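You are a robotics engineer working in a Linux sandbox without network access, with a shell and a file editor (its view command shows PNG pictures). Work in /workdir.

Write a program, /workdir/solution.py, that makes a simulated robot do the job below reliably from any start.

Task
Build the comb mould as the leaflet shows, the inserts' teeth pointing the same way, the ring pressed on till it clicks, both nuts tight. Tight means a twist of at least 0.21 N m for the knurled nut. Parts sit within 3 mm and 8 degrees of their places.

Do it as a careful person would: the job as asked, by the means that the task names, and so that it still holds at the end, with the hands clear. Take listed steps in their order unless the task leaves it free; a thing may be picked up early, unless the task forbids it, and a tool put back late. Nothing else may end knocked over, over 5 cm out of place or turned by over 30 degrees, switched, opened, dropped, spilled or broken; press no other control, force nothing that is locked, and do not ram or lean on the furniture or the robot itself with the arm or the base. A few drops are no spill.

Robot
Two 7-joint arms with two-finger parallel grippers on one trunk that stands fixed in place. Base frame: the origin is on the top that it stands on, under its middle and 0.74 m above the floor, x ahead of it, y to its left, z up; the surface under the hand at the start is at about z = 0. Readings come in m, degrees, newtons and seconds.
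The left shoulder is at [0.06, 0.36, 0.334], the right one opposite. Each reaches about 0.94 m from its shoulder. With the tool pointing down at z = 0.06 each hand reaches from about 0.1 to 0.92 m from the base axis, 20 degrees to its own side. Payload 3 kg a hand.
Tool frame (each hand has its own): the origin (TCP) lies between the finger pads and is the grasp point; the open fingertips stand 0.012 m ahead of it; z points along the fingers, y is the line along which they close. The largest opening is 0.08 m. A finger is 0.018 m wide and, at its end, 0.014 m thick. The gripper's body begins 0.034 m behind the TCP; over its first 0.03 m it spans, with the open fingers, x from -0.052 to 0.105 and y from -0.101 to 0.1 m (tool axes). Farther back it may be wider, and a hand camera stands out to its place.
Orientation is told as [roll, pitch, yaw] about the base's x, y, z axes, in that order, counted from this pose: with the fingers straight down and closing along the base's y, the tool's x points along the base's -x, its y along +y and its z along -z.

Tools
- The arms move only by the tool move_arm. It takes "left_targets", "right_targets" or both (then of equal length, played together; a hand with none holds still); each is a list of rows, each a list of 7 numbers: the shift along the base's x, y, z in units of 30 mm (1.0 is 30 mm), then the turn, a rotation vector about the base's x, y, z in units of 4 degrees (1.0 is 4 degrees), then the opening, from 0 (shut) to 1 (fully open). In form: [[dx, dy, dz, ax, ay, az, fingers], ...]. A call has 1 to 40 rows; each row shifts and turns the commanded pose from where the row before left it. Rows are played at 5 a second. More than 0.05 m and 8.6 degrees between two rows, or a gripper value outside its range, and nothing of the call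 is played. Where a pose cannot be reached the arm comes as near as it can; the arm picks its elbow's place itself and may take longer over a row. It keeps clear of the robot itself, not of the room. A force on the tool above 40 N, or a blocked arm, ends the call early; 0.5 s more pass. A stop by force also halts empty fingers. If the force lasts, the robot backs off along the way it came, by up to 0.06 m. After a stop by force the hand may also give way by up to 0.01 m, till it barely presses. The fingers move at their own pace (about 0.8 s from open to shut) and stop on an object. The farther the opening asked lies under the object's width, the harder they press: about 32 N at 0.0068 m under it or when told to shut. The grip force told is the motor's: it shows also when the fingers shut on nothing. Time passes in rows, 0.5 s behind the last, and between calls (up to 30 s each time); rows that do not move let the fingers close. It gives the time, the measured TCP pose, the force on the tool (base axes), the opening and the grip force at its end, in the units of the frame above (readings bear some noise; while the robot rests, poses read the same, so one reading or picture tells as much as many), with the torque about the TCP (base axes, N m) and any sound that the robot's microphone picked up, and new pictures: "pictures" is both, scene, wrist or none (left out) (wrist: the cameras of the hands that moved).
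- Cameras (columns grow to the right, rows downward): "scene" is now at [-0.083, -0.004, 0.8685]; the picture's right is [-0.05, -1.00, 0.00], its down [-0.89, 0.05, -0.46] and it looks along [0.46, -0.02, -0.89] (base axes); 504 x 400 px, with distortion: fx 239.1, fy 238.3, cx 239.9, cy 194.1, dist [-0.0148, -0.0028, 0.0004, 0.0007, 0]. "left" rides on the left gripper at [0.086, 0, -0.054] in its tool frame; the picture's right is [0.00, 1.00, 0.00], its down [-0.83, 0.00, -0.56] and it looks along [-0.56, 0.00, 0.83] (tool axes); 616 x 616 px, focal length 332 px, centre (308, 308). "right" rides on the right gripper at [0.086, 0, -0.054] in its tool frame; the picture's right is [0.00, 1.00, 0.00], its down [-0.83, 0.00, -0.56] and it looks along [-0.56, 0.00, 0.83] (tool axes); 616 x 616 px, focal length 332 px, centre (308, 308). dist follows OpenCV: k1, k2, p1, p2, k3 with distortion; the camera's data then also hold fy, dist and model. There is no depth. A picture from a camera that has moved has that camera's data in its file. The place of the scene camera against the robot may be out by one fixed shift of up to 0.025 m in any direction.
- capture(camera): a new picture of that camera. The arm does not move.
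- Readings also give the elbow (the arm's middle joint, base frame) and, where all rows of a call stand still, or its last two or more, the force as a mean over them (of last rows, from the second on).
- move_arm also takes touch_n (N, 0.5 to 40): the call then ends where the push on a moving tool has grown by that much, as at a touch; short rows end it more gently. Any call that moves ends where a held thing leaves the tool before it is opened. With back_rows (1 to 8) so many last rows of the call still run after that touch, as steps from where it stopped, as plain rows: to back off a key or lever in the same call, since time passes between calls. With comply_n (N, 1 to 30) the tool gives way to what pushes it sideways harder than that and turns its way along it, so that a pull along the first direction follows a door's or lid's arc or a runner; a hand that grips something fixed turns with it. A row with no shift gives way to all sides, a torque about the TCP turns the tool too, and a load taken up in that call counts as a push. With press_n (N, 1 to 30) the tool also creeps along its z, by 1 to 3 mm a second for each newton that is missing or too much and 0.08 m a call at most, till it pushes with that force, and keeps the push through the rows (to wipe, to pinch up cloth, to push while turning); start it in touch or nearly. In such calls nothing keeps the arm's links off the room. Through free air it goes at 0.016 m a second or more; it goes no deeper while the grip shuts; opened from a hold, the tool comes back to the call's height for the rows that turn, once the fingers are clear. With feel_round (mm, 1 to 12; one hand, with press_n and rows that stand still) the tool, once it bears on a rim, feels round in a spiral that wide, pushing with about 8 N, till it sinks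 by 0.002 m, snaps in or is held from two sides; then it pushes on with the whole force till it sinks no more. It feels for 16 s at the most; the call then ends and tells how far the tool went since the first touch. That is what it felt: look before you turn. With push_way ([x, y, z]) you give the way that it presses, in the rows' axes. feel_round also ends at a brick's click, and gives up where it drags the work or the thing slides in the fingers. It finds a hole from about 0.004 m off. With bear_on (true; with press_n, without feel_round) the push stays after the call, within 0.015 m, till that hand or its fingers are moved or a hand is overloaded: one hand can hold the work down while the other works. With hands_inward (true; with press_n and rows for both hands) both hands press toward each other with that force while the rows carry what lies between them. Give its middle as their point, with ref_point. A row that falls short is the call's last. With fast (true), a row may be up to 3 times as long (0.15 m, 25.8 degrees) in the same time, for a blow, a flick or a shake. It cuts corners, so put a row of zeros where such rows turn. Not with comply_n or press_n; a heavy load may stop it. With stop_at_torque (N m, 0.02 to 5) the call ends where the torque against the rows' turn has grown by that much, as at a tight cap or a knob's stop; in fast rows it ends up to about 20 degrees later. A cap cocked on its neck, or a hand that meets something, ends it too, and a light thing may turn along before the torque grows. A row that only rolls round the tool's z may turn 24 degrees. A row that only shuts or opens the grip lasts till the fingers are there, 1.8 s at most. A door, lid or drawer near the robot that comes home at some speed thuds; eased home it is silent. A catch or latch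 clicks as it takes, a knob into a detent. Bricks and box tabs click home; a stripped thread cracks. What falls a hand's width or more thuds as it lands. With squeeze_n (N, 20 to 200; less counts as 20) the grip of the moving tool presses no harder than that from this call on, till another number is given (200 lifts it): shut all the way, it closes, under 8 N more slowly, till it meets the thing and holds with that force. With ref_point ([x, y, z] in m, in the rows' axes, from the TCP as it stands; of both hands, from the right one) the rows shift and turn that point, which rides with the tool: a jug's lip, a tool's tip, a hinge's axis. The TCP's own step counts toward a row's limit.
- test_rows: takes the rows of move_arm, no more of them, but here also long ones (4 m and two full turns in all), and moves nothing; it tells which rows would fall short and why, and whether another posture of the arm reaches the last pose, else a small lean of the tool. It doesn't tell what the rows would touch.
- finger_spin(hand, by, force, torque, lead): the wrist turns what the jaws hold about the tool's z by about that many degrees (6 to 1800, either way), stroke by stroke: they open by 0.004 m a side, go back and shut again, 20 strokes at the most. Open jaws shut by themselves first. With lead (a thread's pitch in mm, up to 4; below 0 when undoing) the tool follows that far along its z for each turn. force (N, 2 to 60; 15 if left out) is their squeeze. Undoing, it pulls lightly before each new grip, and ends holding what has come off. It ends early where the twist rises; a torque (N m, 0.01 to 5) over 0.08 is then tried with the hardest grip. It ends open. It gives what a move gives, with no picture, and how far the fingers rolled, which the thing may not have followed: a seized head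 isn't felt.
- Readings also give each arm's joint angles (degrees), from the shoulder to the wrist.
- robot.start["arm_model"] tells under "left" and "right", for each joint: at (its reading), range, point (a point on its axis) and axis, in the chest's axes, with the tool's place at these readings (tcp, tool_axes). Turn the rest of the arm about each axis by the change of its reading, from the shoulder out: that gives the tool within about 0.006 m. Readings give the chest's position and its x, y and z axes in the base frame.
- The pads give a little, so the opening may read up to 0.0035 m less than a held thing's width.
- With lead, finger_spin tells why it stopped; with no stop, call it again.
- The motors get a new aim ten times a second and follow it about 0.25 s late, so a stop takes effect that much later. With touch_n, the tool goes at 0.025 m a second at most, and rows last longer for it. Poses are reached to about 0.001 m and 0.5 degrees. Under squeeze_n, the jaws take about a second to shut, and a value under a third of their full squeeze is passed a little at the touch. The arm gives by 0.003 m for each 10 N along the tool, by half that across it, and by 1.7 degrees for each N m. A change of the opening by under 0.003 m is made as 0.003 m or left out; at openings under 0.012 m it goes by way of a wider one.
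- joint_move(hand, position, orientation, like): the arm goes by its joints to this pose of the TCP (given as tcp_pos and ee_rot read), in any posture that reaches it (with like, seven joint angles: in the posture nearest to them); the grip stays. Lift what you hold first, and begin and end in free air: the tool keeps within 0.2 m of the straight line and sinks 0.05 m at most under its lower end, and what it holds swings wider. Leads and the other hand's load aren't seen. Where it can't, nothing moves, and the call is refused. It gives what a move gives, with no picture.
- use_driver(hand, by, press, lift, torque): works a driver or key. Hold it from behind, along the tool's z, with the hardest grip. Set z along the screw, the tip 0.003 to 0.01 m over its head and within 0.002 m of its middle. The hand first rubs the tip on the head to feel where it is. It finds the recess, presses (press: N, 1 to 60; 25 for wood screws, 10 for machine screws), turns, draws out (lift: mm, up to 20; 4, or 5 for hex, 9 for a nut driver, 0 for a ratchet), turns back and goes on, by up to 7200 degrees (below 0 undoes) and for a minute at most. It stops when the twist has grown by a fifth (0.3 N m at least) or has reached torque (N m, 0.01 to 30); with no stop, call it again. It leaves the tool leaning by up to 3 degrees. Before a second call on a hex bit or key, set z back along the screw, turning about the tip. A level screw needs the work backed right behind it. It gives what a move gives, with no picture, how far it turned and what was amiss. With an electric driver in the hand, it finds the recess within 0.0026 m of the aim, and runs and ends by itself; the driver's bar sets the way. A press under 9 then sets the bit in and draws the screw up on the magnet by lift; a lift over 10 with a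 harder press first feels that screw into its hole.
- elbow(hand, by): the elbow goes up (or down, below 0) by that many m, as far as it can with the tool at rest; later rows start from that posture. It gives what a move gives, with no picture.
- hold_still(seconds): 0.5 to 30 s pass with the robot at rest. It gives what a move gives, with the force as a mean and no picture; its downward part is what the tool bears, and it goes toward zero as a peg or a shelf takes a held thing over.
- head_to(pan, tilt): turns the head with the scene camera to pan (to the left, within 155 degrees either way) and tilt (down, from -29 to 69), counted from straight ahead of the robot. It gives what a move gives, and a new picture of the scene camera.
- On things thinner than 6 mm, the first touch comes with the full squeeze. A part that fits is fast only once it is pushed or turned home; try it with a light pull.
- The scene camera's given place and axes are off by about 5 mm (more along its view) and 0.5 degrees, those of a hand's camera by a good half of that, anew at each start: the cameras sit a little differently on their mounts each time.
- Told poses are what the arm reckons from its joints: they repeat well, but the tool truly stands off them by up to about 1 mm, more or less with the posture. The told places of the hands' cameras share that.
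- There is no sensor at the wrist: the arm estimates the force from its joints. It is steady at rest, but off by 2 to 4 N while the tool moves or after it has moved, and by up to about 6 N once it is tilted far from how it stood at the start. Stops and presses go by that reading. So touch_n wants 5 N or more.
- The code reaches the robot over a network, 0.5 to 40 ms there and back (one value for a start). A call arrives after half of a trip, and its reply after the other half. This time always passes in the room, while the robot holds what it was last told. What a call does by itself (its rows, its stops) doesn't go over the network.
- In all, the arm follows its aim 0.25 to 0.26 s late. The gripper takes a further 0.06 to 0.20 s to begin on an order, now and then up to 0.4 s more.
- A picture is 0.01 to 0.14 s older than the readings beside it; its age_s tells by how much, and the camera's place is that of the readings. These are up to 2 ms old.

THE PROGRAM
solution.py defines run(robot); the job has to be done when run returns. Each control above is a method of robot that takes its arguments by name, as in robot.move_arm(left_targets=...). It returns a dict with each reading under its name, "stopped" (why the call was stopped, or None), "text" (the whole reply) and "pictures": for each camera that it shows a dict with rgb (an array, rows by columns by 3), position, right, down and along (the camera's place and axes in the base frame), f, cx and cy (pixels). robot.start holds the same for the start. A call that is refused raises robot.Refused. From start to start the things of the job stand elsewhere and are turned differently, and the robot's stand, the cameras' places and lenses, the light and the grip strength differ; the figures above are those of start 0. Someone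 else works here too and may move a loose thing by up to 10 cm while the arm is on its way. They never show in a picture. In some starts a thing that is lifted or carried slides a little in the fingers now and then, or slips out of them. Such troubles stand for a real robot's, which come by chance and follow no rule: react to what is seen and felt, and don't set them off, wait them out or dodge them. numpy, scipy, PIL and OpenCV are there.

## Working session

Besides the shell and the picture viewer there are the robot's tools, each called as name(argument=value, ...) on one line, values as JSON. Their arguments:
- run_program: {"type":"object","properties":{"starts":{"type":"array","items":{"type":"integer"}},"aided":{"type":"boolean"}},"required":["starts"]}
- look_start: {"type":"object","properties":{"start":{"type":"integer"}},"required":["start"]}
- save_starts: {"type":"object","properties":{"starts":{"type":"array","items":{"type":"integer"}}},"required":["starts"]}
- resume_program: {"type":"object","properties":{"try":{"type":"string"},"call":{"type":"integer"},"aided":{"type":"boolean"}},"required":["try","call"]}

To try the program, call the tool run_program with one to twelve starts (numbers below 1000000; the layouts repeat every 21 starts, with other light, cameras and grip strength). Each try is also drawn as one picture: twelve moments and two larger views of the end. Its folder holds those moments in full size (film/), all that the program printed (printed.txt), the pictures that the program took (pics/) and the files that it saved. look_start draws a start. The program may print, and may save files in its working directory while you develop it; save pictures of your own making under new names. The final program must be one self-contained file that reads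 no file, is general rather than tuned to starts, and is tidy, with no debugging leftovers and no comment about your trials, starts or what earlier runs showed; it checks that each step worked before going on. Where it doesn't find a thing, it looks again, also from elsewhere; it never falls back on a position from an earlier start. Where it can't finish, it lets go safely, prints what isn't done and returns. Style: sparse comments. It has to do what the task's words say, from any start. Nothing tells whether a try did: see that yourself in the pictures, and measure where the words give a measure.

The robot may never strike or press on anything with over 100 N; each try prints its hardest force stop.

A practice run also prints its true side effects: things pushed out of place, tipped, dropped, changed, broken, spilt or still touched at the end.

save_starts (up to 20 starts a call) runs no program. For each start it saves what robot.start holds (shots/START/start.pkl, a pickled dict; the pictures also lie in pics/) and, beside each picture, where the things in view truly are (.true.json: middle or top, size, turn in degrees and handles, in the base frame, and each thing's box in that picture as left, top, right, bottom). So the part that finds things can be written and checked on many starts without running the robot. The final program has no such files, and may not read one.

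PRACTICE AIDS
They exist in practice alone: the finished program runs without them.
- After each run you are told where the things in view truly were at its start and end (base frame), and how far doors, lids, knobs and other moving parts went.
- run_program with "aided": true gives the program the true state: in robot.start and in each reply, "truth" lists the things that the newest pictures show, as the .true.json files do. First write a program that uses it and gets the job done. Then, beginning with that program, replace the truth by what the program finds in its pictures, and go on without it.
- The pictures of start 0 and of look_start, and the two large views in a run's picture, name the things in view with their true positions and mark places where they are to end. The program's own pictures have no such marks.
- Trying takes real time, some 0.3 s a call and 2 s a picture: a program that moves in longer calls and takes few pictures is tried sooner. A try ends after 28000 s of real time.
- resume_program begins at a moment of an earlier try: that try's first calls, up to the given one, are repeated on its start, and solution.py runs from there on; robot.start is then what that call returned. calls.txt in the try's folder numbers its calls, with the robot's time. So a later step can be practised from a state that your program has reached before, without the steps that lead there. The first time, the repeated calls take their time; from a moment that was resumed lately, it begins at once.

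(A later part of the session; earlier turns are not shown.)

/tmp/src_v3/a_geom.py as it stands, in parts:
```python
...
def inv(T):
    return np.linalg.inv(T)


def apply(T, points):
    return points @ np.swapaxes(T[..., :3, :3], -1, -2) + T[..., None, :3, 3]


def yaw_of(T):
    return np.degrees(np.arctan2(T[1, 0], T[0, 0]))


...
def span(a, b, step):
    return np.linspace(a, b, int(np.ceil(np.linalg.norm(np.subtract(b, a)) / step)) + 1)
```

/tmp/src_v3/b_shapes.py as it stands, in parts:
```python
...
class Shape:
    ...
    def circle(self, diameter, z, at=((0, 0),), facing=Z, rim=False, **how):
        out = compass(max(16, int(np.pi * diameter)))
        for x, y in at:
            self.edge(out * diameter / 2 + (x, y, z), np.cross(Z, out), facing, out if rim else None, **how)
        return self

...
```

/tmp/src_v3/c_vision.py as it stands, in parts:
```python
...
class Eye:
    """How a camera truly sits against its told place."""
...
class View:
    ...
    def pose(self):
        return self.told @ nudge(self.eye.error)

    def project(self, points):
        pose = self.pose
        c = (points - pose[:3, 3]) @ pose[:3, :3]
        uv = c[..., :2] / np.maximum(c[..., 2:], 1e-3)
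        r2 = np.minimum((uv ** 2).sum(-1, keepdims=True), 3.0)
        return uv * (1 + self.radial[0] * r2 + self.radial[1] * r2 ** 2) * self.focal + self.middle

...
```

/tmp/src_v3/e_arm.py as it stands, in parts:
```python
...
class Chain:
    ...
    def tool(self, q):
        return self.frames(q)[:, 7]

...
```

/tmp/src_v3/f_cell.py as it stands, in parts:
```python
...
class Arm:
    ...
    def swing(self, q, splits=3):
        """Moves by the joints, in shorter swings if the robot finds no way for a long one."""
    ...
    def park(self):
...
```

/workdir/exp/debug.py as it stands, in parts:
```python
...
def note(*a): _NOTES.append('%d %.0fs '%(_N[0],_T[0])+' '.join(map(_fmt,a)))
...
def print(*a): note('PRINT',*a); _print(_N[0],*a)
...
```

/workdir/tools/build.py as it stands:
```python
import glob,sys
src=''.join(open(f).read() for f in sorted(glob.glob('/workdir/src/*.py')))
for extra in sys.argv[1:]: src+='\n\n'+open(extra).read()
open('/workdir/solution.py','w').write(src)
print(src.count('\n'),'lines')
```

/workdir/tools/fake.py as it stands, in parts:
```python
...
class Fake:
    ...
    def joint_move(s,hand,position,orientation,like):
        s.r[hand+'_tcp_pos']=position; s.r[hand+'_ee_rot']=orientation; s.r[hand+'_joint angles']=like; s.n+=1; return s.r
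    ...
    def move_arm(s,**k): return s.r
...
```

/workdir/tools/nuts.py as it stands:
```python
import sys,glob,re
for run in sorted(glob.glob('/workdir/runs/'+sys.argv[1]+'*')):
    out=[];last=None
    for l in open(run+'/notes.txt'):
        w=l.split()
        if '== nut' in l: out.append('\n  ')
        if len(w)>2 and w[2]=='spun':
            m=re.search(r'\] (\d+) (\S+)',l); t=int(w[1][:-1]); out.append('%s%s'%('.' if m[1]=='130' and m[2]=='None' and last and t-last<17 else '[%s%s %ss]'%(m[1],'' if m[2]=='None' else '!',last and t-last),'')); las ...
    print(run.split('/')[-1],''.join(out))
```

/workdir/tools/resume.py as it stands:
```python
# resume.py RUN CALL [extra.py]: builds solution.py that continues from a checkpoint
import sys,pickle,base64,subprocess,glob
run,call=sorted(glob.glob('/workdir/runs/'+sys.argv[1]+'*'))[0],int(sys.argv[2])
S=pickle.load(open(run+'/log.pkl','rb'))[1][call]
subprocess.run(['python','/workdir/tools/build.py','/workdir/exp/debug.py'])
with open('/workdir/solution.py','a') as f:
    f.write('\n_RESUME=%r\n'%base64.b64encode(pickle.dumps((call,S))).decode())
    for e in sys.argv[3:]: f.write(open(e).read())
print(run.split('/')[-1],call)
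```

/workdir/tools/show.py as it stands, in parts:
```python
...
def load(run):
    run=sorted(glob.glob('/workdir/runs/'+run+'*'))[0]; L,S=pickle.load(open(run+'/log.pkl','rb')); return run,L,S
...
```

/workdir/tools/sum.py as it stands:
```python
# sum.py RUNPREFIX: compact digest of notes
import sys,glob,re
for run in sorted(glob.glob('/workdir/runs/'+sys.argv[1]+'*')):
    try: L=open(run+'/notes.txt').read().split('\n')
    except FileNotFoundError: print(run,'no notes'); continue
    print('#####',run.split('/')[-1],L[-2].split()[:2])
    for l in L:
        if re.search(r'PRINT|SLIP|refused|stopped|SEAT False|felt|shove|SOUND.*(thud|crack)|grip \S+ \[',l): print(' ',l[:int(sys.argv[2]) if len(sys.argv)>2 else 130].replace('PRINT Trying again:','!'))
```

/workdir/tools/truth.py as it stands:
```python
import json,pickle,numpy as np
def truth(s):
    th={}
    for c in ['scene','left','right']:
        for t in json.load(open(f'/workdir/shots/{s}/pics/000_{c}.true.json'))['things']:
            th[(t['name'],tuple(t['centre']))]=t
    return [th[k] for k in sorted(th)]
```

```bash
cd /workdir; python tools/sum.py 030 120 | grep -v "finger_spin the twist\|felt\|held thing left\|SLIP\|SEAT False"; python tools/nuts.py 030
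```

```text
##### 030_start45 ['830', '1528s']
  71 127s ! the spacer slipped out.
  308 443s ! the brass slipped out.
  520 756s grip 0.86 [0.5 7.  0. ] (0.4 0.0 6.8|-0.0 0.4 0.0)
  830 1528s PRINT The mould is built.
##### 030_start46 ['808', '1514s']
  70 126s ! the spacer didn't come between the fingers.
  254 377s grip 0.53 [-0.5  2.   0. ] (-0.6 -0.3 1.9|-0.1 0.1 -0.0)
  514 708s ! the sprue slipped out.
  607 846s ! the nut slipped out.
  808 1514s PRINT The mould is built.
##### 030_start54 ['731', '1366s']
  90 152s ! the spacer slipped out.
  443 621s grip 0.85 [0.5 3.  0. ] (0.2 -0.1 3.0|0.1 -0.2 -0.1)
  731 1366s PRINT The mould is built.
##### 030_start55 ['721', '1325s']
  721 1325s PRINT The mould is built.
##### 030_start56 ['52', '162s']
  20 34s stopped joint_move stopped (left hand): the arm was blocked (upper arm on something outside); the commanded pose 
  20 34s PRINT a view is left out: stopped (left hand): the arm was blocked (upper arm on something outside); the commande
  21 81s stopped joint_move stopped (left hand): the arm was blocked (upper arm on something outside); the commanded pose 
  21 81s ! stopped (left hand): the arm was blocked (upper arm on something outside); the commanded pose
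  22 111s stopped joint_move stopped (left hand): the arm was blocked (upper arm on something outside); the commanded pose
  22 111s PRINT a view is left out: stopped (left hand): the arm was blocked (upper arm on something outside); the command
  23 112s stopped joint_move stopped (left hand): the arm was blocked (upper arm on something outside); the commanded pose
  23 112s PRINT a view is left out: stopped (left hand): the arm was blocked (upper arm on something outside); the command
  24 113s stopped joint_move stopped (left hand): the arm was blocked (upper arm on something outside); the commanded pose
  24 113s PRINT a view is left out: stopped (left hand): the arm was blocked (upper arm on something outside); the command
  25 115s stopped joint_move stopped (left hand): the arm was blocked (upper arm on something outside); the commanded pose
  25 115s PRINT a view is left out: stopped (left hand): the arm was blocked (upper arm on something outside); the command
  26 116s stopped joint_move stopped (left hand): the arm was blocked (upper arm on something outside); the commanded pose
  26 116s PRINT a view is left out: stopped (left hand): the arm was blocked (upper arm on something outside); the command
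  27 117s stopped joint_move stopped (left hand): the arm was blocked (upper arm on something outside); the commanded pose
  27 117s PRINT a view is left out: stopped (left hand): the arm was blocked (upper arm on something outside); the command
  28 118s stopped joint_move stopped (left hand): the arm was blocked (upper arm on something outside); the commanded pose
  28 118s PRINT a view is left out: stopped (left hand): the arm was blocked (upper arm on something outside); the command
  29 120s stopped joint_move stopped (left hand): the arm was blocked (upper arm on something outside); the commanded pose
  29 120s PRINT a view is left out: stopped (left hand): the arm was blocked (upper arm on something outside); the command
  30 121s stopped joint_move stopped (left hand): the arm was blocked (upper arm on something outside); the commanded pose
  30 121s ! stopped (left hand): the arm was blocked (upper arm on something outside); the commanded pos
  31 134s stopped joint_move stopped (left hand): the arm was blocked; the commanded pose is now the measured one
  31 134s PRINT a view is left out: stopped (left hand): the arm was blocked; the commanded pose is now the measured one
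  51 160s stopped joint_move stopped (left hand): the arm was blocked (upper arm on something outside); the commanded pose
  51 160s PRINT a view is left out: stopped (left hand): the arm was blocked (upper arm on something outside); the command
  52 162s stopped joint_move stopped (left hand): the arm was blocked (upper arm on something outside); the commanded pose
  52 162s ! stopped (left hand): the arm was blocked (upper arm on something outside); the commanded pos
  52 162s PRINT Nothing is done: the bench couldn't be looked over.
##### 030_start57 ['913', '1616s']
  129 212s grip 0.97 [ 0.5  1.  -7.5] (0.3 0.1 1.3|0.2 -7.7 -0.2)
  261 369s == cavity shove
  337 479s ! the brass slipped out.
  504 683s grip 0.84 [-0.5  2.   0. ] (-0.7 -0.1 2.1|0.0 -0.3 -0.1)
  513 692s grip 0.87 [0. 7. 0.] (-0.1 0.0 6.9|0.0 0.1 0.0)
  518 698s SOUND ['heard: thud']
  518 698s ! the top slipped out.
  532 719s == top shove
  575 804s ! the top slipped out.
  787 1254s ! the nut isn't where it was.
  810 1301s ! the nut slipped out.
  913 1616s PRINT The mould is built.
##### 030_start58 ['737', '1348s']
  220 322s grip 0.40 [-2.   4.5  0. ] (-2.2 -0.1 4.5|-0.0 0.1 0.0)
  231 338s grip 0.42 [ 0.5 -2.5  0. ] (0.2 0.1 -2.5|0.0 0.3 0.0)
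  737 1348s PRINT The mould is built.
##### 030_start59 ['460', '708s']
  8 18s stopped joint_move stopped (left hand): the arm was blocked (upper arm on something outside); the commanded pose i
  8 18s PRINT a view is left out: stopped (left hand): the arm was blocked (upper arm on something outside); the commanded
  22 39s stopped joint_move stopped (left hand): the arm was blocked (upper arm on something outside); the commanded pose 
  22 39s PRINT a view is left out: stopped (left hand): the arm was blocked (upper arm on something outside); the commande
  68 132s ! no free way for the left arm.
  68 132s ! no free way for the left arm.
  297 423s ! no free way for the left arm.
  297 423s ! no free way for the left arm.
  297 423s ! no free way for the left arm.
  297 423s ! no free way for the left arm.
  297 423s ! no free way for the left arm.
  297 423s ! no free way for the left arm.
  297 423s ! no free way for the left arm.
  300 460s stopped joint_move stopped (left hand): the arm was blocked (upper arm on something outside); the commanded pos
  300 460s ! stopped (left hand): the arm was blocked (upper arm on something outside); the commanded po
  300 460s ! no free way for the left arm.
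  300 460s ! no free way for the left arm.
  301 466s stopped joint_move stopped (left hand): the arm was blocked (upper arm on something outside); the commanded pos
  301 466s ! stopped (left hand): the arm was blocked (upper arm on something outside); the commanded po
  302 470s stopped joint_move stopped (left hand): the arm was blocked (upper arm on something outside); the commanded pos
  302 470s ! stopped (left hand): the arm was blocked (upper arm on something outside); the commanded po
  375 557s grip 0.72 [0.5 1.5 2.5] (0.9 -0.0 1.3|0.0 2.5 0.1)
  436 638s stopped joint_move stopped (left hand): the arm was blocked; the commanded pose is now the measured one
  436 638s ! stopped (left hand): the arm was blocked; the commanded pose is now the measured one.
  445 654s stopped joint_move stopped (left hand): the arm was blocked; the commanded pose is now the measured one
  445 654s ! stopped (left hand): the arm was blocked; the commanded pose is now the measured one.
  446 656s stopped joint_move stopped (left hand): the arm was blocked (upper arm on something outside); the commanded pos
  446 656s ! stopped (left hand): the arm was blocked (upper arm on something outside); the commanded po
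  447 680s stopped joint_move stopped (left hand): the arm was blocked (upper arm on something outside); the commanded pos
  447 680s ! stopped (left hand): the arm was blocked (upper arm on something outside); the commanded po
  448 682s stopped move_arm stopped in row 1 (left hand): the arm was blocked (upper arm on something outside); the comman
  448 682s ! the left arm was stopped.
  449 684s stopped move_arm stopped in row 1 (left hand): the arm was blocked (upper arm on something outside); the comman
  449 684s ! the left arm was stopped.
  450 686s stopped move_arm stopped in row 1 (left hand): the arm was blocked (upper arm on something outside); the comman
  450 686s ! the left arm was stopped.
  451 688s stopped move_arm stopped in row 1 (left hand): the arm was blocked (upper arm on something outside); the comman
  451 688s ! the left arm was stopped.
  452 690s stopped move_arm stopped in row 1 (left hand): the arm was blocked (upper arm on something outside); the comman
  452 690s ! the left arm was stopped.
  453 693s stopped move_arm stopped in row 1 (left hand): the arm was blocked (upper arm on something outside); the comman
  453 693s ! the left arm was stopped.
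  454 695s stopped move_arm stopped in row 1 (left hand): the arm was blocked (upper arm on something outside); the comman
  454 695s ! the left arm was stopped.
  455 697s stopped move_arm stopped in row 1 (left hand): the arm was blocked (upper arm on something outside); the comman
  455 697s ! the left arm was stopped.
  456 699s stopped move_arm stopped in row 1 (left hand): the arm was blocked (upper arm on something outside); the comman
  456 699s ! the left arm was stopped.
  457 701s stopped move_arm stopped in row 1 (left hand): the arm was blocked (upper arm on something outside); the comman
  457 701s ! the left arm was stopped.
  458 704s stopped move_arm stopped in row 1 (left hand): the arm was blocked (upper arm on something outside); the comman
  458 704s ! the left arm was stopped.
  459 706s stopped move_arm stopped in row 1 (left hand): the arm was blocked (upper arm on something outside); the comman
  459 706s ! the left arm was stopped.
  460 708s stopped move_arm stopped in row 1 (left hand): the arm was blocked (upper arm on something outside); the comman
  460 708s ! the left arm was stopped.
  460 708s PRINT Not done: bush, top, sprue, ring, nut, nut.
##### 030_start60 ['752', '1380s']
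  752 1380s PRINT The mould is built.
##### 030_start61 ['752', '1387s']
  105 175s ! the spacer didn't come between the fingers.
  752 1387s PRINT The mould is built.
##### 030_start62 ['722', '1307s']
  722 1307s PRINT The mould is built.
030_start45 
  [130 Nones].................[29! 19s].[1! 17s]
  [130 47s]...............[86! 20s]...[1! 17s]
030_start46 
  
  [130 Nones]...............[130 23s].[23! 19s][130 23s][2! 16s]
  [130 50s]................[130 23s][1! 17s][22! 19s]
030_start54 
  [130 Nones]................[130 41s][1! 17s][31! 20s]
  [130 47s]................[130 23s][2! 18s][63! 21s]
030_start55 
  [130 Nones]...............[86! 20s].[1! 17s]
  [130 48s]................[130 23s][21! 19s].[1! 18s]
030_start56 
030_start57 
  [130 Nones]................[112! 33s][30! 19s]
  
  
  [130 137s]...............[86! 22s][1! 17s]
030_start58 
  
  [130 Nones]...............[86! 29s][38! 19s]
  [130 53s]...............[130 24s][21! 18s][130 24s][22! 19s]
030_start59 
030_start60 
  [130 Nones]................[130 23s][17! 18s].[23! 19s]
  
  [130 78s]...............[130 21s].[12! 18s][130 24s][2! 17s]
030_start61 
  [130 Nones].................[1! 17s][130 34s][2! 17s]
  [130 51s]................[130 22s][2! 18s].[1! 17s]
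030_start62 
  [130 Nones]...............[86! 28s][1! 17s]
  [130 49s]................[2! 17s][31! 20s]
```

```bash
cd /workdir; head -24 runs/030_start56/calls.txt | tail -10; ls runs/030_start56/film runs/030_start56/pics | head -40; cat tools/fake.py | head -50
```

```text
15 26.7 s hold_still
16 26.7 s capture
17 29.5 s joint_move
18 30.5 s hold_still
19 30.6 s capture
20 34.5 s joint_move
21 81.3 s joint_move
22 110.7 s joint_move
23 111.8 s joint_move
24 112.6 s joint_move
runs/030_start56/film:
00_0s.png
01_10s.png
02_15s.png
03_22s.png
04_30s.png
05_81s.png
06_117s.png
07_134s.png
08_142s.png
09_150s.png
10_160s.png
11_162s.png

runs/030_start56/pics:
000_left.json
000_left.png
000_right.json
000_right.png
000_scene.json
000_scene.png
005_left.json
005_left.png
009_left.json
009_left.png
012_left.json
012_left.png
016_left.json
016_left.png
019_left.json
019_left.png
023_left.json
023_left.png
043_left.json
043_left.png
046_left.json
046_left.png
050_left.json
050_left.png
053_left.json
# kinematic stand-in for the robot (planning tests only)
from dev import *
class Fake:
    class Refused(Exception): pass
    def __init__(s,n):
        s.start=pickle.load(open(f'/workdir/shots/{n}/start.pkl','rb')); s.r=dict(s.start); s.r['stopped']=None; s.n=0
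    def joint_move(s,hand,position,orientation,like):
        s.r[hand+'_tcp_pos']=position; s.r[hand+'_ee_rot']=orientation; s.r[hand+'_joint angles']=like; s.n+=1; return s.r
    def hold_still(s,**k): return s.r
    def move_arm(s,**k): return s.r
    def capture(s,camera): return s.start
```

View /workdir/runs/030_start56/film.png

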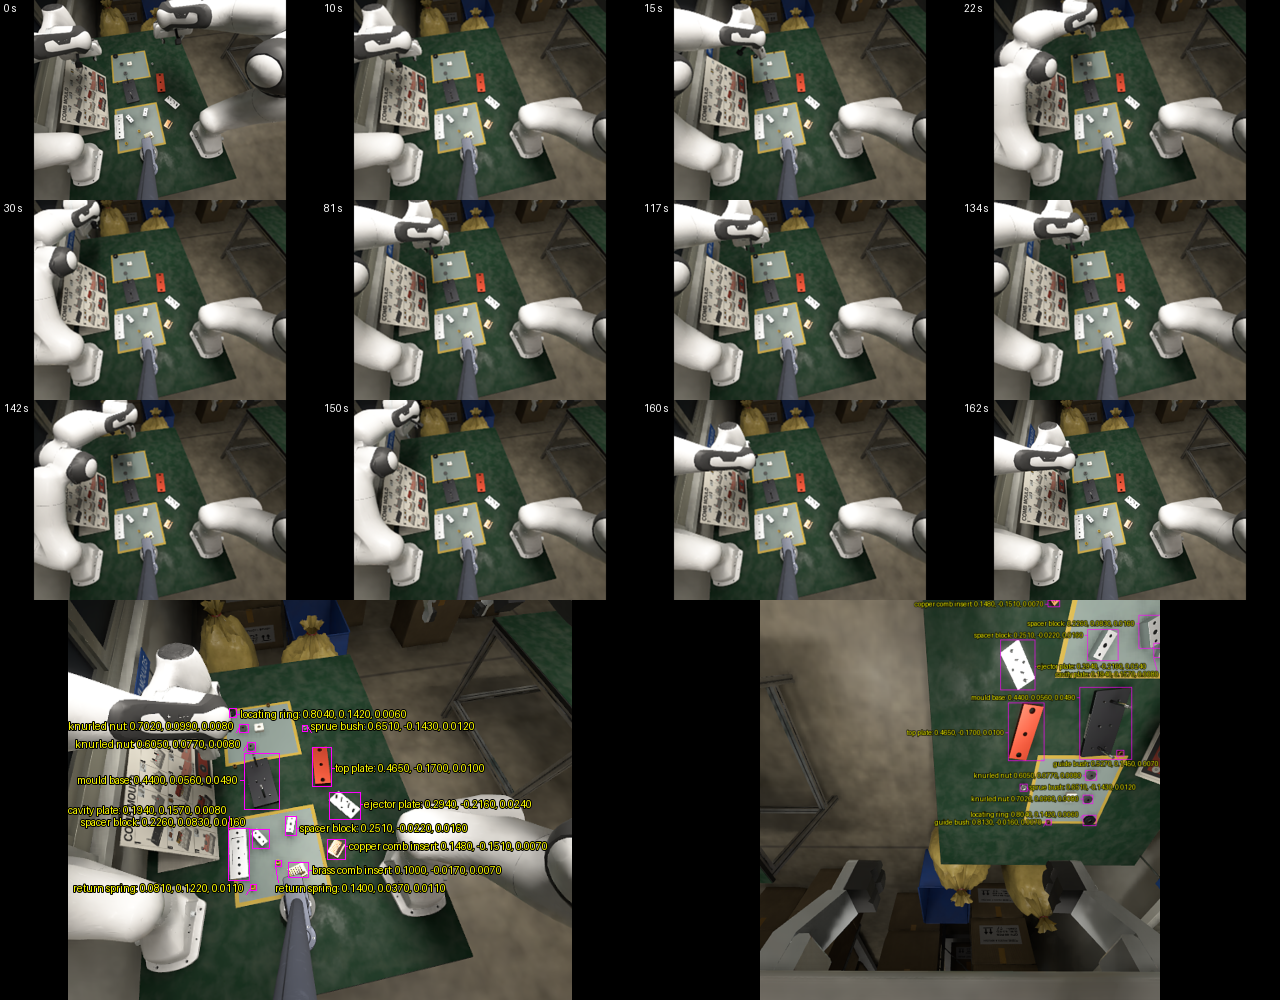

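```bash
cd /workdir; cat > solution.py <<'EOF'
def run(robot):
    s=robot.start; print(s['left_joint angles'],s['left_elbow'],s['left_tcp_pos'])
    for pan,tilt in ((75,10),(100,30),(55,20)): robot.head_to(pan=pan,tilt=tilt)
EOF
```

```text
(no output)
```

resume_program(try="030_start56", call=20)

```text
start 56: the program ran to its end; ended at 44 s after 3 calls; force stops 0; side effects: pressed on window far with the arm or base; picture: runs/031_start56/film.png
truly, at the start (base frame, m): mould base middle [0.44, 0.056, 0.049], turned 6.0 degrees; ejector plate middle [0.294, -0.216, 0.024], turned -145.0 degrees; spacer block middle [0.251, -0.022, 0.016], turned 71.0 degrees; return spring middle [0.14, 0.037, 0.011], turned 114.0 degrees; spacer block middle [0.226, 0.083, 0.016], turned -58.0 degrees; return spring middle [0.081, 0.122, 0.011], turned -178.0 degrees; cavity plate middle [0.194, 0.157, 0.008], turned -2.0 degrees; brass comb insert middle [0.1, -0.017, 0.007], turned 104.0 degrees; copper comb insert middle [0.148, -0.151, 0.007], turned 137.0 degrees; guide bush middle [0.813, -0.016, 0.007], turned 100.0 degrees; guide bush middle [0.527, 0.145, 0.007], turned -17.0 degrees; top plate middle [0.465, -0.17, 0.01], turned -7.0 degrees; sprue bush middle [0.651, -0.143, 0.012], turned -101.0 degrees; locating ring middle [0.804, 0.142, 0.006], turned 45.0 degrees; knurled nut middle [0.605, 0.077, 0.008], turned -132.0 degrees; knurled nut middle [0.702, 0.099, 0.008], turned 113.0 degrees
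truly, at the end (base frame, m): mould base middle [0.44, 0.056, 0.049], turned 6.0 degrees; ejector plate middle [0.294, -0.216, 0.024], turned -145.0 degrees; spacer block middle [0.251, -0.022, 0.016], turned 71.0 degrees; return spring middle [0.14, 0.037, 0.011], turned 114.0 degrees; spacer block middle [0.226, 0.083, 0.016], turned -58.0 degrees; return spring middle [0.081, 0.122, 0.011], turned -178.0 degrees; cavity plate middle [0.194, 0.157, 0.008], turned -2.0 degrees; brass comb insert middle [0.1, -0.017, 0.007], turned 104.0 degrees; copper comb insert middle [0.148, -0.151, 0.007], turned 137.0 degrees; guide bush middle [0.813, -0.016, 0.007], turned 100.0 degrees; guide bush middle [0.527, 0.145, 0.007], turned -17.0 degrees; top plate middle [0.465, -0.17, 0.01], turned -7.0 degrees; sprue bush middle [0.651, -0.143, 0.012], turned -101.0 degrees; locating ring middle [0.804, 0.142, 0.006], turned 45.0 degrees; knurled nut middle [0.605, 0.077, 0.008], turned -132.0 degrees; knurled nut middle [0.702, 0.099, 0.008], turned 113.0 degrees
[27.7, 11.8, -0.9, 113.3, 0.3, 54.9, 25.3] [0.189, 0.2941, 0.6271] [0.5911, 0.0915, 0.2667]
```

resume_program(try="030_start59", call=8)

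```text
start 59: the program ran to its end; ended at 23 s after 3 calls; force stops 0; side effects: none; picture: runs/032_start59/film.png
truly, at the start (base frame, m): mould base middle [0.317, -0.024, 0.049], turned -87.0 degrees; ejector plate middle [0.106, -0.204, 0.024], turned 82.0 degrees; spacer block middle [0.191, 0.031, 0.016], turned 41.0 degrees; return spring middle [0.633, -0.078, 0.011], turned 55.0 degrees; spacer block middle [0.117, -0.06, 0.016], turned -118.0 degrees; return spring middle [0.519, 0.144, 0.011], turned 180.0 degrees; cavity plate middle [0.203, 0.137, 0.008], turned 12.0 degrees; brass comb insert middle [0.214, -0.256, 0.007], turned 139.0 degrees; copper comb insert middle [0.416, 0.073, 0.007], turned -98.0 degrees; guide bush middle [0.843, 0.054, 0.007], turned 97.0 degrees; guide bush middle [0.458, -0.102, 0.007], turned -92.0 degrees; top plate middle [0.691, 0.177, 0.01], turned 64.0 degrees; sprue bush middle [0.438, 0.183, 0.012], turned 104.0 degrees; locating ring middle [0.515, 0.05, 0.006], turned 32.0 degrees; knurled nut middle [0.763, 0.029, 0.008], turned 111.0 degrees; knurled nut middle [0.64, -0.143, 0.008], turned 113.0 degrees
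truly, at the end (base frame, m): mould base middle [0.317, -0.024, 0.049], turned -87.0 degrees; spacer block middle [0.191, 0.031, 0.016], turned 41.0 degrees; return spring middle [0.633, -0.078, 0.011], turned 55.0 degrees; return spring middle [0.519, 0.144, 0.011], turned 180.0 degrees; cavity plate middle [0.203, 0.137, 0.008], turned 12.0 degrees; brass comb insert middle [0.214, -0.256, 0.007], turned 139.0 degrees; copper comb insert middle [0.416, 0.073, 0.007], turned -98.0 degrees; guide bush middle [0.843, 0.054, 0.007], turned 97.0 degrees; guide bush middle [0.458, -0.102, 0.007], turned -92.0 degrees; top plate middle [0.691, 0.177, 0.01], turned 64.0 degrees; sprue bush middle [0.438, 0.183, 0.012], turned 104.0 degrees; locating ring middle [0.515, 0.05, 0.006], turned 32.0 degrees; knurled nut middle [0.763, 0.029, 0.008], turned 111.0 degrees; knurled nut middle [0.64, -0.143, 0.008], turned 113.0 degrees; bush stand middle [0.695, 0.035, 0.007], turned 0.0 degrees; leaflet middle [0.4, 0.326, 0.133], turned 2.0 degrees
[27.6, 12.5, 0.0, 116.6, -0.2, 50.5, -30.7] [0.1921, 0.291, 0.625] [0.5816, 0.0876, 0.2398]
```

```bash
cd /workdir; ls runs/031_start56/pics runs/032_start59/pics | grep scene; python - <<'EOF'
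import cv2,glob,numpy as np
f=sorted(glob.glob('/workdir/runs/031_start56/pics/*scene.png'))[-3:]+sorted(glob.glob('/workdir/runs/032_start59/pics/*scene.png'))[-3:]
I=[(255*(cv2.imread(x)/255.)**.7).astype('u1') for x in f]
cv2.imwrite('/workdir/v/a.jpg',np.vstack([np.hstack(I[:3]),np.hstack(I[3:])]))
EOF
```

```text
026_scene.json
026_scene.png
027_scene.json
027_scene.png
028_scene.json
028_scene.png
012_scene.json
012_scene.png
013_scene.json
013_scene.png
014_scene.json
014_scene.png
```

View /workdir/v/a.jpg

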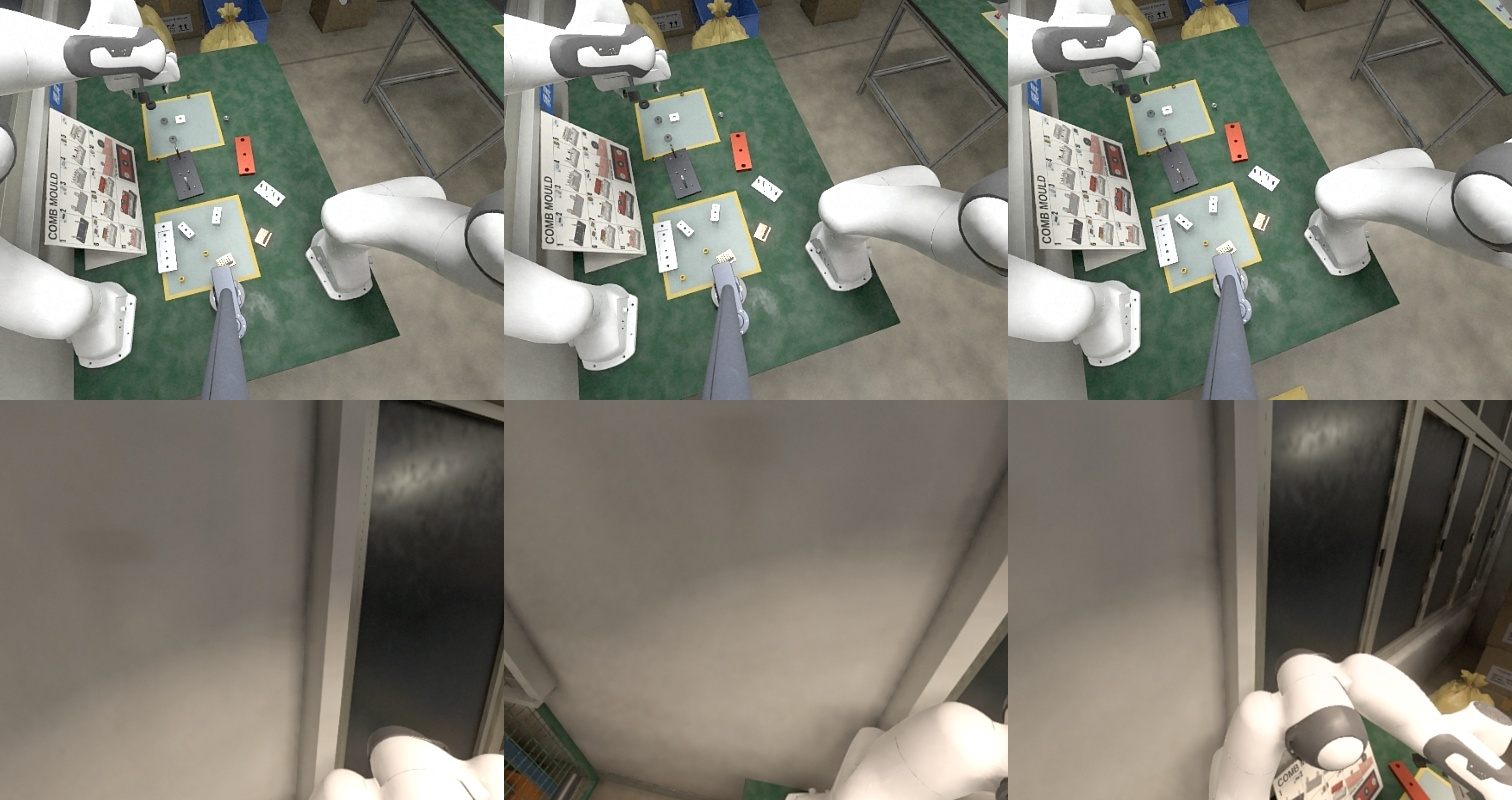

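```bash
cd /workdir/tools; cat > t_jamb.py <<'EOF'
from dev import *
import json
def pic(f):
    p=json.load(open(f+'.json')); p['rgb']=cv2.imread(f+'.png')[...,::-1]; return p
def bench(run):
    S=pickle.load(open(run+'/log.pkl','rb'))[1]; return list(S.values())[0]['tape']
ims=[]
for f,run in (('032_start59/pics/012_scene','030_start59'),('029_start48/pics/000_scene','029_start48'),('029_start44/pics/000_scene','029_start44'),('030_start55/pics/000_scene','030_start55')):
    p=pic('/workdir/runs/'+f); 
    if not ims: print(p.keys())
    for a,b in (('along','forward'),):
        if a not in p: print(p)
    v=View(p,Eye()); B=bench('/workdir/runs/'+run); print(B[:2,3],yaw_of(B),(inv(B)@v.pose)[:3,3])
    im=cv2.resize((255*(v.rgb[...,::-1]/255.)**.6).astype('u1'),None,fx=1.5,fy=1.5,interpolation=cv2.INTER_CUBIC)
    for (x,y),col in (((-.3,.417),(0,0,255)),((-.3,.5),(0,255,0)),((-.25,.417),(255,0,0))):
        P=apply(B,span((x,y,0.15),(x,y,1.1),0.03)); ok=((P-v.pose[:3,3])@v.pose[:3,2])>.15
        for q in v.project(P[ok]): cv2.circle(im,tuple((q*1.5+.5).astype(int)),2,col,-1)
    ims.append(im)
cv2.imwrite('/workdir/v/a.jpg',np.vstack([np.hstack(ims[:2]),np.hstack(ims[2:])]))
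EOF
python t_jamb.py
```

```text
dict_keys(['position', 'right', 'down', 'along', 'f', 'cx', 'cy', 'fy', 'dist', 'model', 'age_s', 'rgb'])
[0.43 0.04] 0.03902249434489148 [-0.56  0.08  0.97]
[0.36 0.1 ] -134.94195468816318 [ 0.37 -0.25  0.87]
[0.44 0.17] -90.06753814987952 [ 0.15 -0.51  0.87]
[ 0.4  -0.14] -44.93185966937391 [-0.44 -0.25  0.87]
```

View /workdir/v/a.jpg

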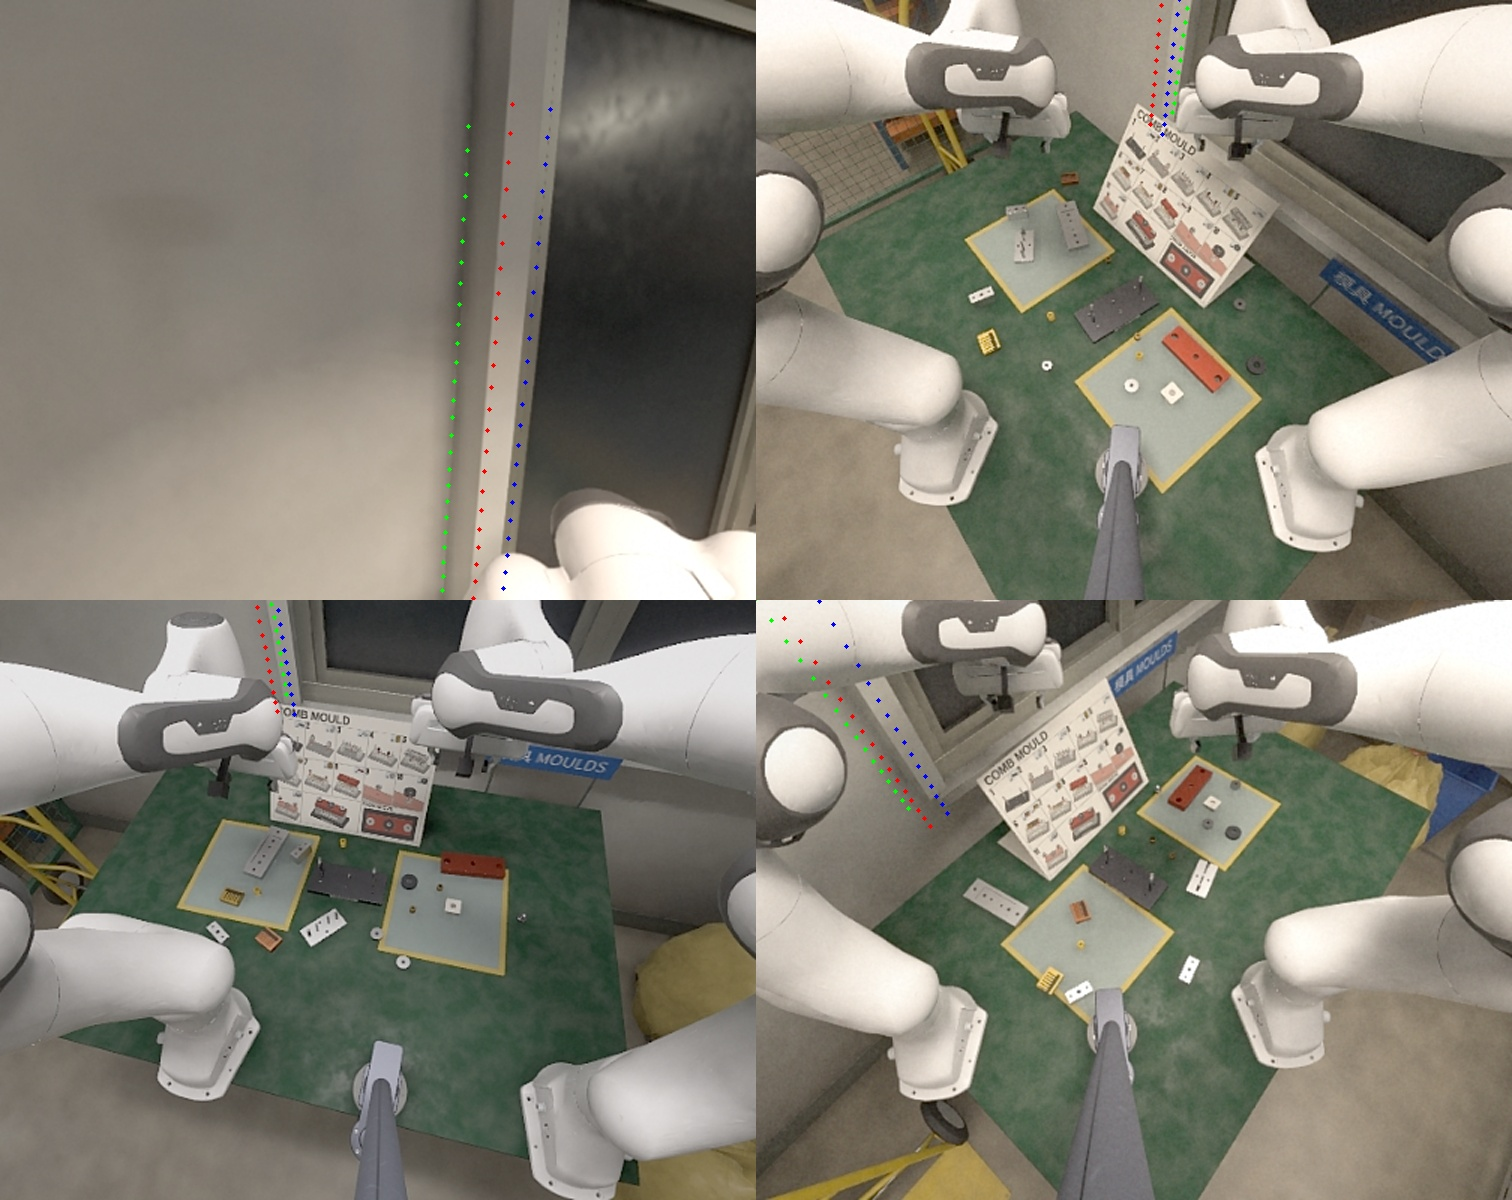

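```bash
cd /workdir; python - <<'EOF'
import pickle,numpy as np
S=pickle.load(open('/workdir/runs/029_start44/log.pkl','rb'))[1]; print(list(S.values())[0]['tape'].round(4))
EOF
cat > solution.py <<'EOF'
import numpy as np
def run(robot):
    for hand,y,z in (('left',.52,.45),('left',.46,.45),('left',.43,.45),('left',.36,.45),('left',.2,.4),('right',-.1,.45),('right',-.25,.3),('right',-.3,.165),('right',-.3,.1)):
        try:
            robot.move_arm(**{hand+'_targets':[[0]*7]*4})
            robot.joint_move(hand=hand,position=[.76,y,z],orientation=[0,-70,0])
            r=robot.move_arm(**{hand+'_targets':[[.2,0,0,0,0,0,0]]*35},touch_n=9)
            p=r[hand+'_tcp_pos']; print(hand,y,z,p,(r['stopped'] or '')[:70])
            robot.move_arm(**{hand+'_targets':[[(.72-p[0])/.3,0,0,0,0,0,0]]*10})
            if y==.2: robot.joint_move(hand=hand,position=[.4,.36,.6],orientation=[0,0,0])
        except robot.Refused as e: print(y,z,str(e)[:80])
EOF
```

```text
[[-1.200e-03  1.000e+00 -1.900e-03  4.353e-01]
 [-1.000e+00 -1.200e-03  1.400e-03  1.696e-01]
 [ 1.400e-03  1.900e-03  1.000e+00  5.000e-04]
 [ 0.000e+00  0.000e+00  0.000e+00  1.000e+00]]
```

resume_program(try="029_start44", call=1)

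```text
start 44: the program ran to its end; ended at 118 s after 35 calls; force stops 4, the hardest at 40 N; side effects: none; picture: runs/033_start44/film.png
truly, at the start (base frame, m): mould base middle [0.446, 0.169, 0.049], turned -90.0 degrees; ejector plate middle [0.314, 0.197, 0.024], turned -41.0 degrees; spacer block middle [0.507, 0.309, 0.016], turned 66.0 degrees; return spring middle [0.372, 0.382, 0.011], turned 40.0 degrees; spacer block middle [0.239, 0.425, 0.016], turned -31.0 degrees; return spring middle [0.565, 0.211, 0.011], turned -44.0 degrees; cavity plate middle [0.494, 0.402, 0.008], turned -9.0 degrees; brass comb insert middle [0.346, 0.44, 0.007], turned -96.0 degrees; copper comb insert middle [0.256, 0.312, 0.007], turned -116.0 degrees; guide bush middle [0.484, -0.058, 0.007], turned -1.0 degrees; guide bush middle [0.407, -0.001, 0.007], turned -64.0 degrees; top plate middle [0.566, -0.132, 0.01], turned 95.0 degrees; sprue bush middle [0.437, -0.258, 0.012], turned 13.0 degrees; locating ring middle [0.485, 0.02, 0.006], turned -104.0 degrees; knurled nut middle [0.266, -0.001, 0.008], turned 113.0 degrees; knurled nut middle [0.322, 0.07, 0.008], turned 107.0 degrees
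truly, at the end (base frame, m): mould base middle [0.446, 0.169, 0.049], turned -90.0 degrees; ejector plate middle [0.314, 0.197, 0.024], turned -41.0 degrees; spacer block middle [0.507, 0.309, 0.016], turned 66.0 degrees; return spring middle [0.372, 0.382, 0.011], turned 40.0 degrees; spacer block middle [0.239, 0.425, 0.016], turned -31.0 degrees; return spring middle [0.565, 0.211, 0.011], turned -44.0 degrees; cavity plate middle [0.494, 0.402, 0.008], turned -9.0 degrees; brass comb insert middle [0.346, 0.44, 0.007], turned -96.0 degrees; copper comb insert middle [0.256, 0.312, 0.007], turned -116.0 degrees; top plate middle [0.566, -0.132, 0.01], turned 95.0 degrees; sprue bush middle [0.437, -0.258, 0.012], turned 13.0 degrees; locating ring middle [0.485, 0.02, 0.006], turned -104.0 degrees; knurled nut middle [0.266, -0.001, 0.008], turned 113.0 degrees; knurled nut middle [0.322, 0.07, 0.008], turned 107.0 degrees; bush stand middle [0.435, -0.095, 0.007], turned -90.0 degrees
left 0.52 0.45 [0.9025, 0.5194, 0.4499] stopped in row 25 (left hand): the force on the tool passed its limit 
left 0.46 0.45 [0.8606, 0.4595, 0.4503] stopped in row 19 (left hand): the force on the tool changed by as muc
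left 0.43 0.45 [0.8605, 0.4295, 0.4474] stopped in row 18 (left hand): the force on the tool passed its limit 
left 0.36 0.45 [0.8895, 0.3604, 0.4499] stopped in row 24 (left hand): the force on the tool changed by as muc
left 0.2 0.4 [0.9235, 0.2005, 0.3992] stopped in row 29 (left hand): the force on the tool changed by as muc
right -0.1 0.45 [0.9233, -0.1014, 0.4491] stopped in row 29 (right hand): the force on the tool passed its limit
right -0.25 0.3 [0.8894, -0.2501, 0.3001] stopped in row 23 (right hand): the force on the tool changed by as mu
right -0.3 0.165 [0.8191, -0.299, 0.1672] stopped in row 11 (right hand): the force on the tool passed its limit
-0.3 0.1 it found no way there; nothing moved
```

```bash
cd /workdir
cat > exp/jamb.py <<'EOF'
def _experiment(cell,S):
    arm=cell.arms[0]; cell.arms[1].park()
    note('shoulder',apply(inv(cell.tape.pose),arm.chain.shoulder[None])*1e3)
    def to(q):
        try: arm.swing(np.radians(q),0); return True
        except Trouble as t: note('X',q,np.degrees(arm.q),str(t)[20:70]); return False
    for j2,j4,j6 in ((62,38,70),(72,36,120),(50,50,75),(35,75,65),(12,110,58),(-15,120,75),(-40,115,105)):
        if not to([8,j2,0,j4,0,j6,8]): continue
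        for j1 in range(10,44,2):
            if not to([j1,j2,0,j4,0,j6,j1]): break
        note('X end',j2,j1,np.degrees(arm.q),arm.tool[:3,3]*1e3)
        for k in range(3):
            if to([8,j2,0,j4,0,j6,8]): break
EOF
grep -m1 checkpoint runs/030_start59/notes.txt; grep -m1 checkpoint runs/030_start60/notes.txt; python - <<'EOF'
import pickle,glob,numpy as np
for r in sorted(glob.glob('/workdir/runs/0[23]*/log.pkl')):
    S=pickle.load(open(r,'rb'))[1]
    if S and r.split('/')[-2][:3] in('021','029','030'): T=list(S.values())[0]['tape']; print(int(r.split('start')[1].split('/')[0])%21,T[:2,3].round(3),round(np.degrees(np.arctan2(T[1,0],T[0,0])),1),end=' | ')
EOF
```

```text
66 98s checkpoint spacer
62 81s checkpoint spacer
0 [0.48  0.035] -0.0 | 1 [0.53  0.034] -0.0 | 10 [0.358 0.096] -134.9 | 5 [0.481 0.036] 0.0 | 2 [0.435 0.17 ] -90.1 | 6 [0.357 0.096] -134.9 | 7 [0.53  0.035] 0.0 | 8 [0.53  0.035] -0.0 | 9 [0.53  0.034] 0.0 | 11 [0.479 0.035] 0.0 | 3 [0.53  0.035] -0.0 | 4 [0.53  0.035] 0.0 | 12 [0.435 0.17 ] -89.9 | 13 [ 0.399 -0.138] -44.9 | 15 [0.436 0.17 ] -89.9 | 16 [0.358 0.096] -135.0 | 17 [0.43  0.036] 0.0 | 18 [0.53  0.035] -0.0 | 19 [0.53  0.035] 0.0 | 20 [0.53  0.035] -0.0 | 
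```

```bash
cd /workdir; python tools/resume.py 030_start59 66 exp/jamb.py
```

```text
2017 lines
030_start59 66
```

resume_program(try="030_start59", call=66)

```text
start 59: the program ran to its end; ended at 202 s after 96 calls; force stops 0; side effects: pressed on window far with the arm or base; picture: runs/034_start59/film.png
truly, at the start (base frame, m): mould base middle [0.317, -0.024, 0.049], turned -87.0 degrees; ejector plate middle [0.106, -0.204, 0.024], turned 82.0 degrees; spacer block middle [0.191, 0.031, 0.016], turned 41.0 degrees; return spring middle [0.633, -0.078, 0.011], turned 55.0 degrees; spacer block middle [0.117, -0.06, 0.016], turned -118.0 degrees; return spring middle [0.519, 0.144, 0.011], turned 180.0 degrees; cavity plate middle [0.203, 0.137, 0.008], turned 12.0 degrees; brass comb insert middle [0.214, -0.256, 0.007], turned 139.0 degrees; copper comb insert middle [0.416, 0.073, 0.007], turned -98.0 degrees; guide bush middle [0.843, 0.054, 0.007], turned 97.0 degrees; guide bush middle [0.458, -0.102, 0.007], turned -92.0 degrees; top plate middle [0.691, 0.177, 0.01], turned 64.0 degrees; sprue bush middle [0.438, 0.183, 0.012], turned 104.0 degrees; locating ring middle [0.515, 0.05, 0.006], turned 32.0 degrees; knurled nut middle [0.763, 0.029, 0.008], turned 111.0 degrees; knurled nut middle [0.64, -0.143, 0.008], turned 113.0 degrees
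truly, at the end (base frame, m): mould base middle [0.317, -0.024, 0.049], turned -87.0 degrees; ejector plate middle [0.106, -0.204, 0.024], turned 82.0 degrees; spacer block middle [0.191, 0.031, 0.016], turned 41.0 degrees; return spring middle [0.633, -0.078, 0.011], turned 55.0 degrees; spacer block middle [0.117, -0.06, 0.016], turned -118.0 degrees; return spring middle [0.519, 0.144, 0.011], turned 180.0 degrees; cavity plate middle [0.203, 0.137, 0.008], turned 12.0 degrees; brass comb insert middle [0.214, -0.256, 0.007], turned 139.0 degrees; copper comb insert middle [0.416, 0.073, 0.007], turned -98.0 degrees; guide bush middle [0.843, 0.054, 0.007], turned 97.0 degrees; guide bush middle [0.458, -0.102, 0.007], turned -92.0 degrees; top plate middle [0.691, 0.177, 0.01], turned 64.0 degrees; sprue bush middle [0.438, 0.183, 0.012], turned 104.0 degrees; locating ring middle [0.515, 0.05, 0.006], turned 32.0 degrees; knurled nut middle [0.763, 0.029, 0.008], turned 111.0 degrees; knurled nut middle [0.64, -0.143, 0.008], turned 113.0 degrees
done ['cop', 'bra', 'top', 'sta', 'cav', 'spa', 'eje', 'spa', 'nut', 'rin', 'spr', 'nut', 'bus', 'spr', 'bus', 'spr'] []
real s 27
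```

```bash
cd /workdir; grep -v "stopped joint" runs/034_start59/notes.txt | cut -c1-170
```

```text
67 101s shoulder [[-369.9  325.3  332.3]]
78 114s X [28, 62, 0, 38, 0, 70, 28] [27.5 62.5  0.3 36.8 -0.3 70.8 27.8]  the arm was blocked (upper arm on something outsi
78 114s X end 62 28 [27.5 62.5  0.3 36.8 -0.3 70.8 27.8] [797.5 -26.2 237.9]
91 128s X [30, 72, 0, 36, 0, 120, 30] [ 27.7  72.9   0.5  34.4  -0.4 120.8  28.1]  the arm was blocked (upper arm on something outsi
91 128s X end 72 30 [ 27.7  72.9   0.5  34.4  -0.4 120.8  28.1] [610.2  68.5 109.9]
92 129s X [8, 72, 0, 36, 0, 120, 8] [ 27.5  72.6   0.5  35.   -0.4 120.6  27.9]  the arm was blocked (upper arm on something outsi
105 141s X [30, 50, 0, 50, 0, 75, 30] [27.4 49.6  1.9 50.6 -1.9 74.7 29.3]  the arm was blocked (upper arm on something outsi
105 141s X end 50 30 [27.4 49.6  1.9 50.6 -1.9 74.7 29.3] [757.5 -16.  292. ]
118 156s X [30, 35, 0, 75, 0, 65, 30] [27.6 35.1  1.9 74.6 -1.  65.4 29.6]  the arm was blocked (upper arm on something outsi
118 156s X end 35 30 [27.6 35.1  1.9 74.6 -1.  65.4 29.6] [710.1  -0.4 295.2]
132 171s X [32, 12, 0, 110, 0, 58, 32] [ 27.7  12.    4.  109.9  -1.1  57.9  32.2]  the arm was blocked (upper arm on something outsi
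132 171s X end 12 32 [ 27.7  12.    4.  109.9  -1.1  57.9  32.2] [575.5  44.9 287.9]
133 172s X [8, 12, 0, 110, 0, 58, 8] [ 27.6  12.    4.  109.8  -1.1  58.   32.1]  the arm was blocked (upper arm on something outsi
134 172s X [8, 12, 0, 110, 0, 58, 8] [ 27.4  12.    3.8 109.8  -1.1  58.   31.7]  the arm was blocked; the commanded pose is now th
147 185s X [30, -15, 0, 120, 0, 75, 30] [ 27.9 -15.3   0.4 120.3  -0.1  74.8  28.2]  the arm was blocked; the commanded pose is now th
147 185s X end -15 30 [ 27.9 -15.3   0.4 120.3  -0.1  74.8  28.2] [479.6 133.6 435.2]
159 200s X [28, -40, 0, 115, 0, 105, 28] [ 27.7 -40.4   0.2 115.3  -0.2 104.9  28. ]  the arm was blocked (upper arm on something outsi
159 200s X end -40 28 [ 27.7 -40.4   0.2 115.3  -0.2 104.9  28. ] [321.4 221.6 602.7]
160 200s X [8, -40, 0, 115, 0, 105, 8] [ 27.7 -40.4   0.2 115.2  -0.3 104.9  27.9]  the arm was blocked (upper arm on something outsi
161 201s X [8, -40, 0, 115, 0, 105, 8] [ 27.7 -40.4   0.2 115.2  -0.3 104.9  27.9]  the arm was blocked (upper arm on something outsi
162 202s X [8, -40, 0, 115, 0, 105, 8] [ 27.7 -40.4   0.2 115.2  -0.3 105.   27.9]  the arm was blocked (upper arm on something outsi
```

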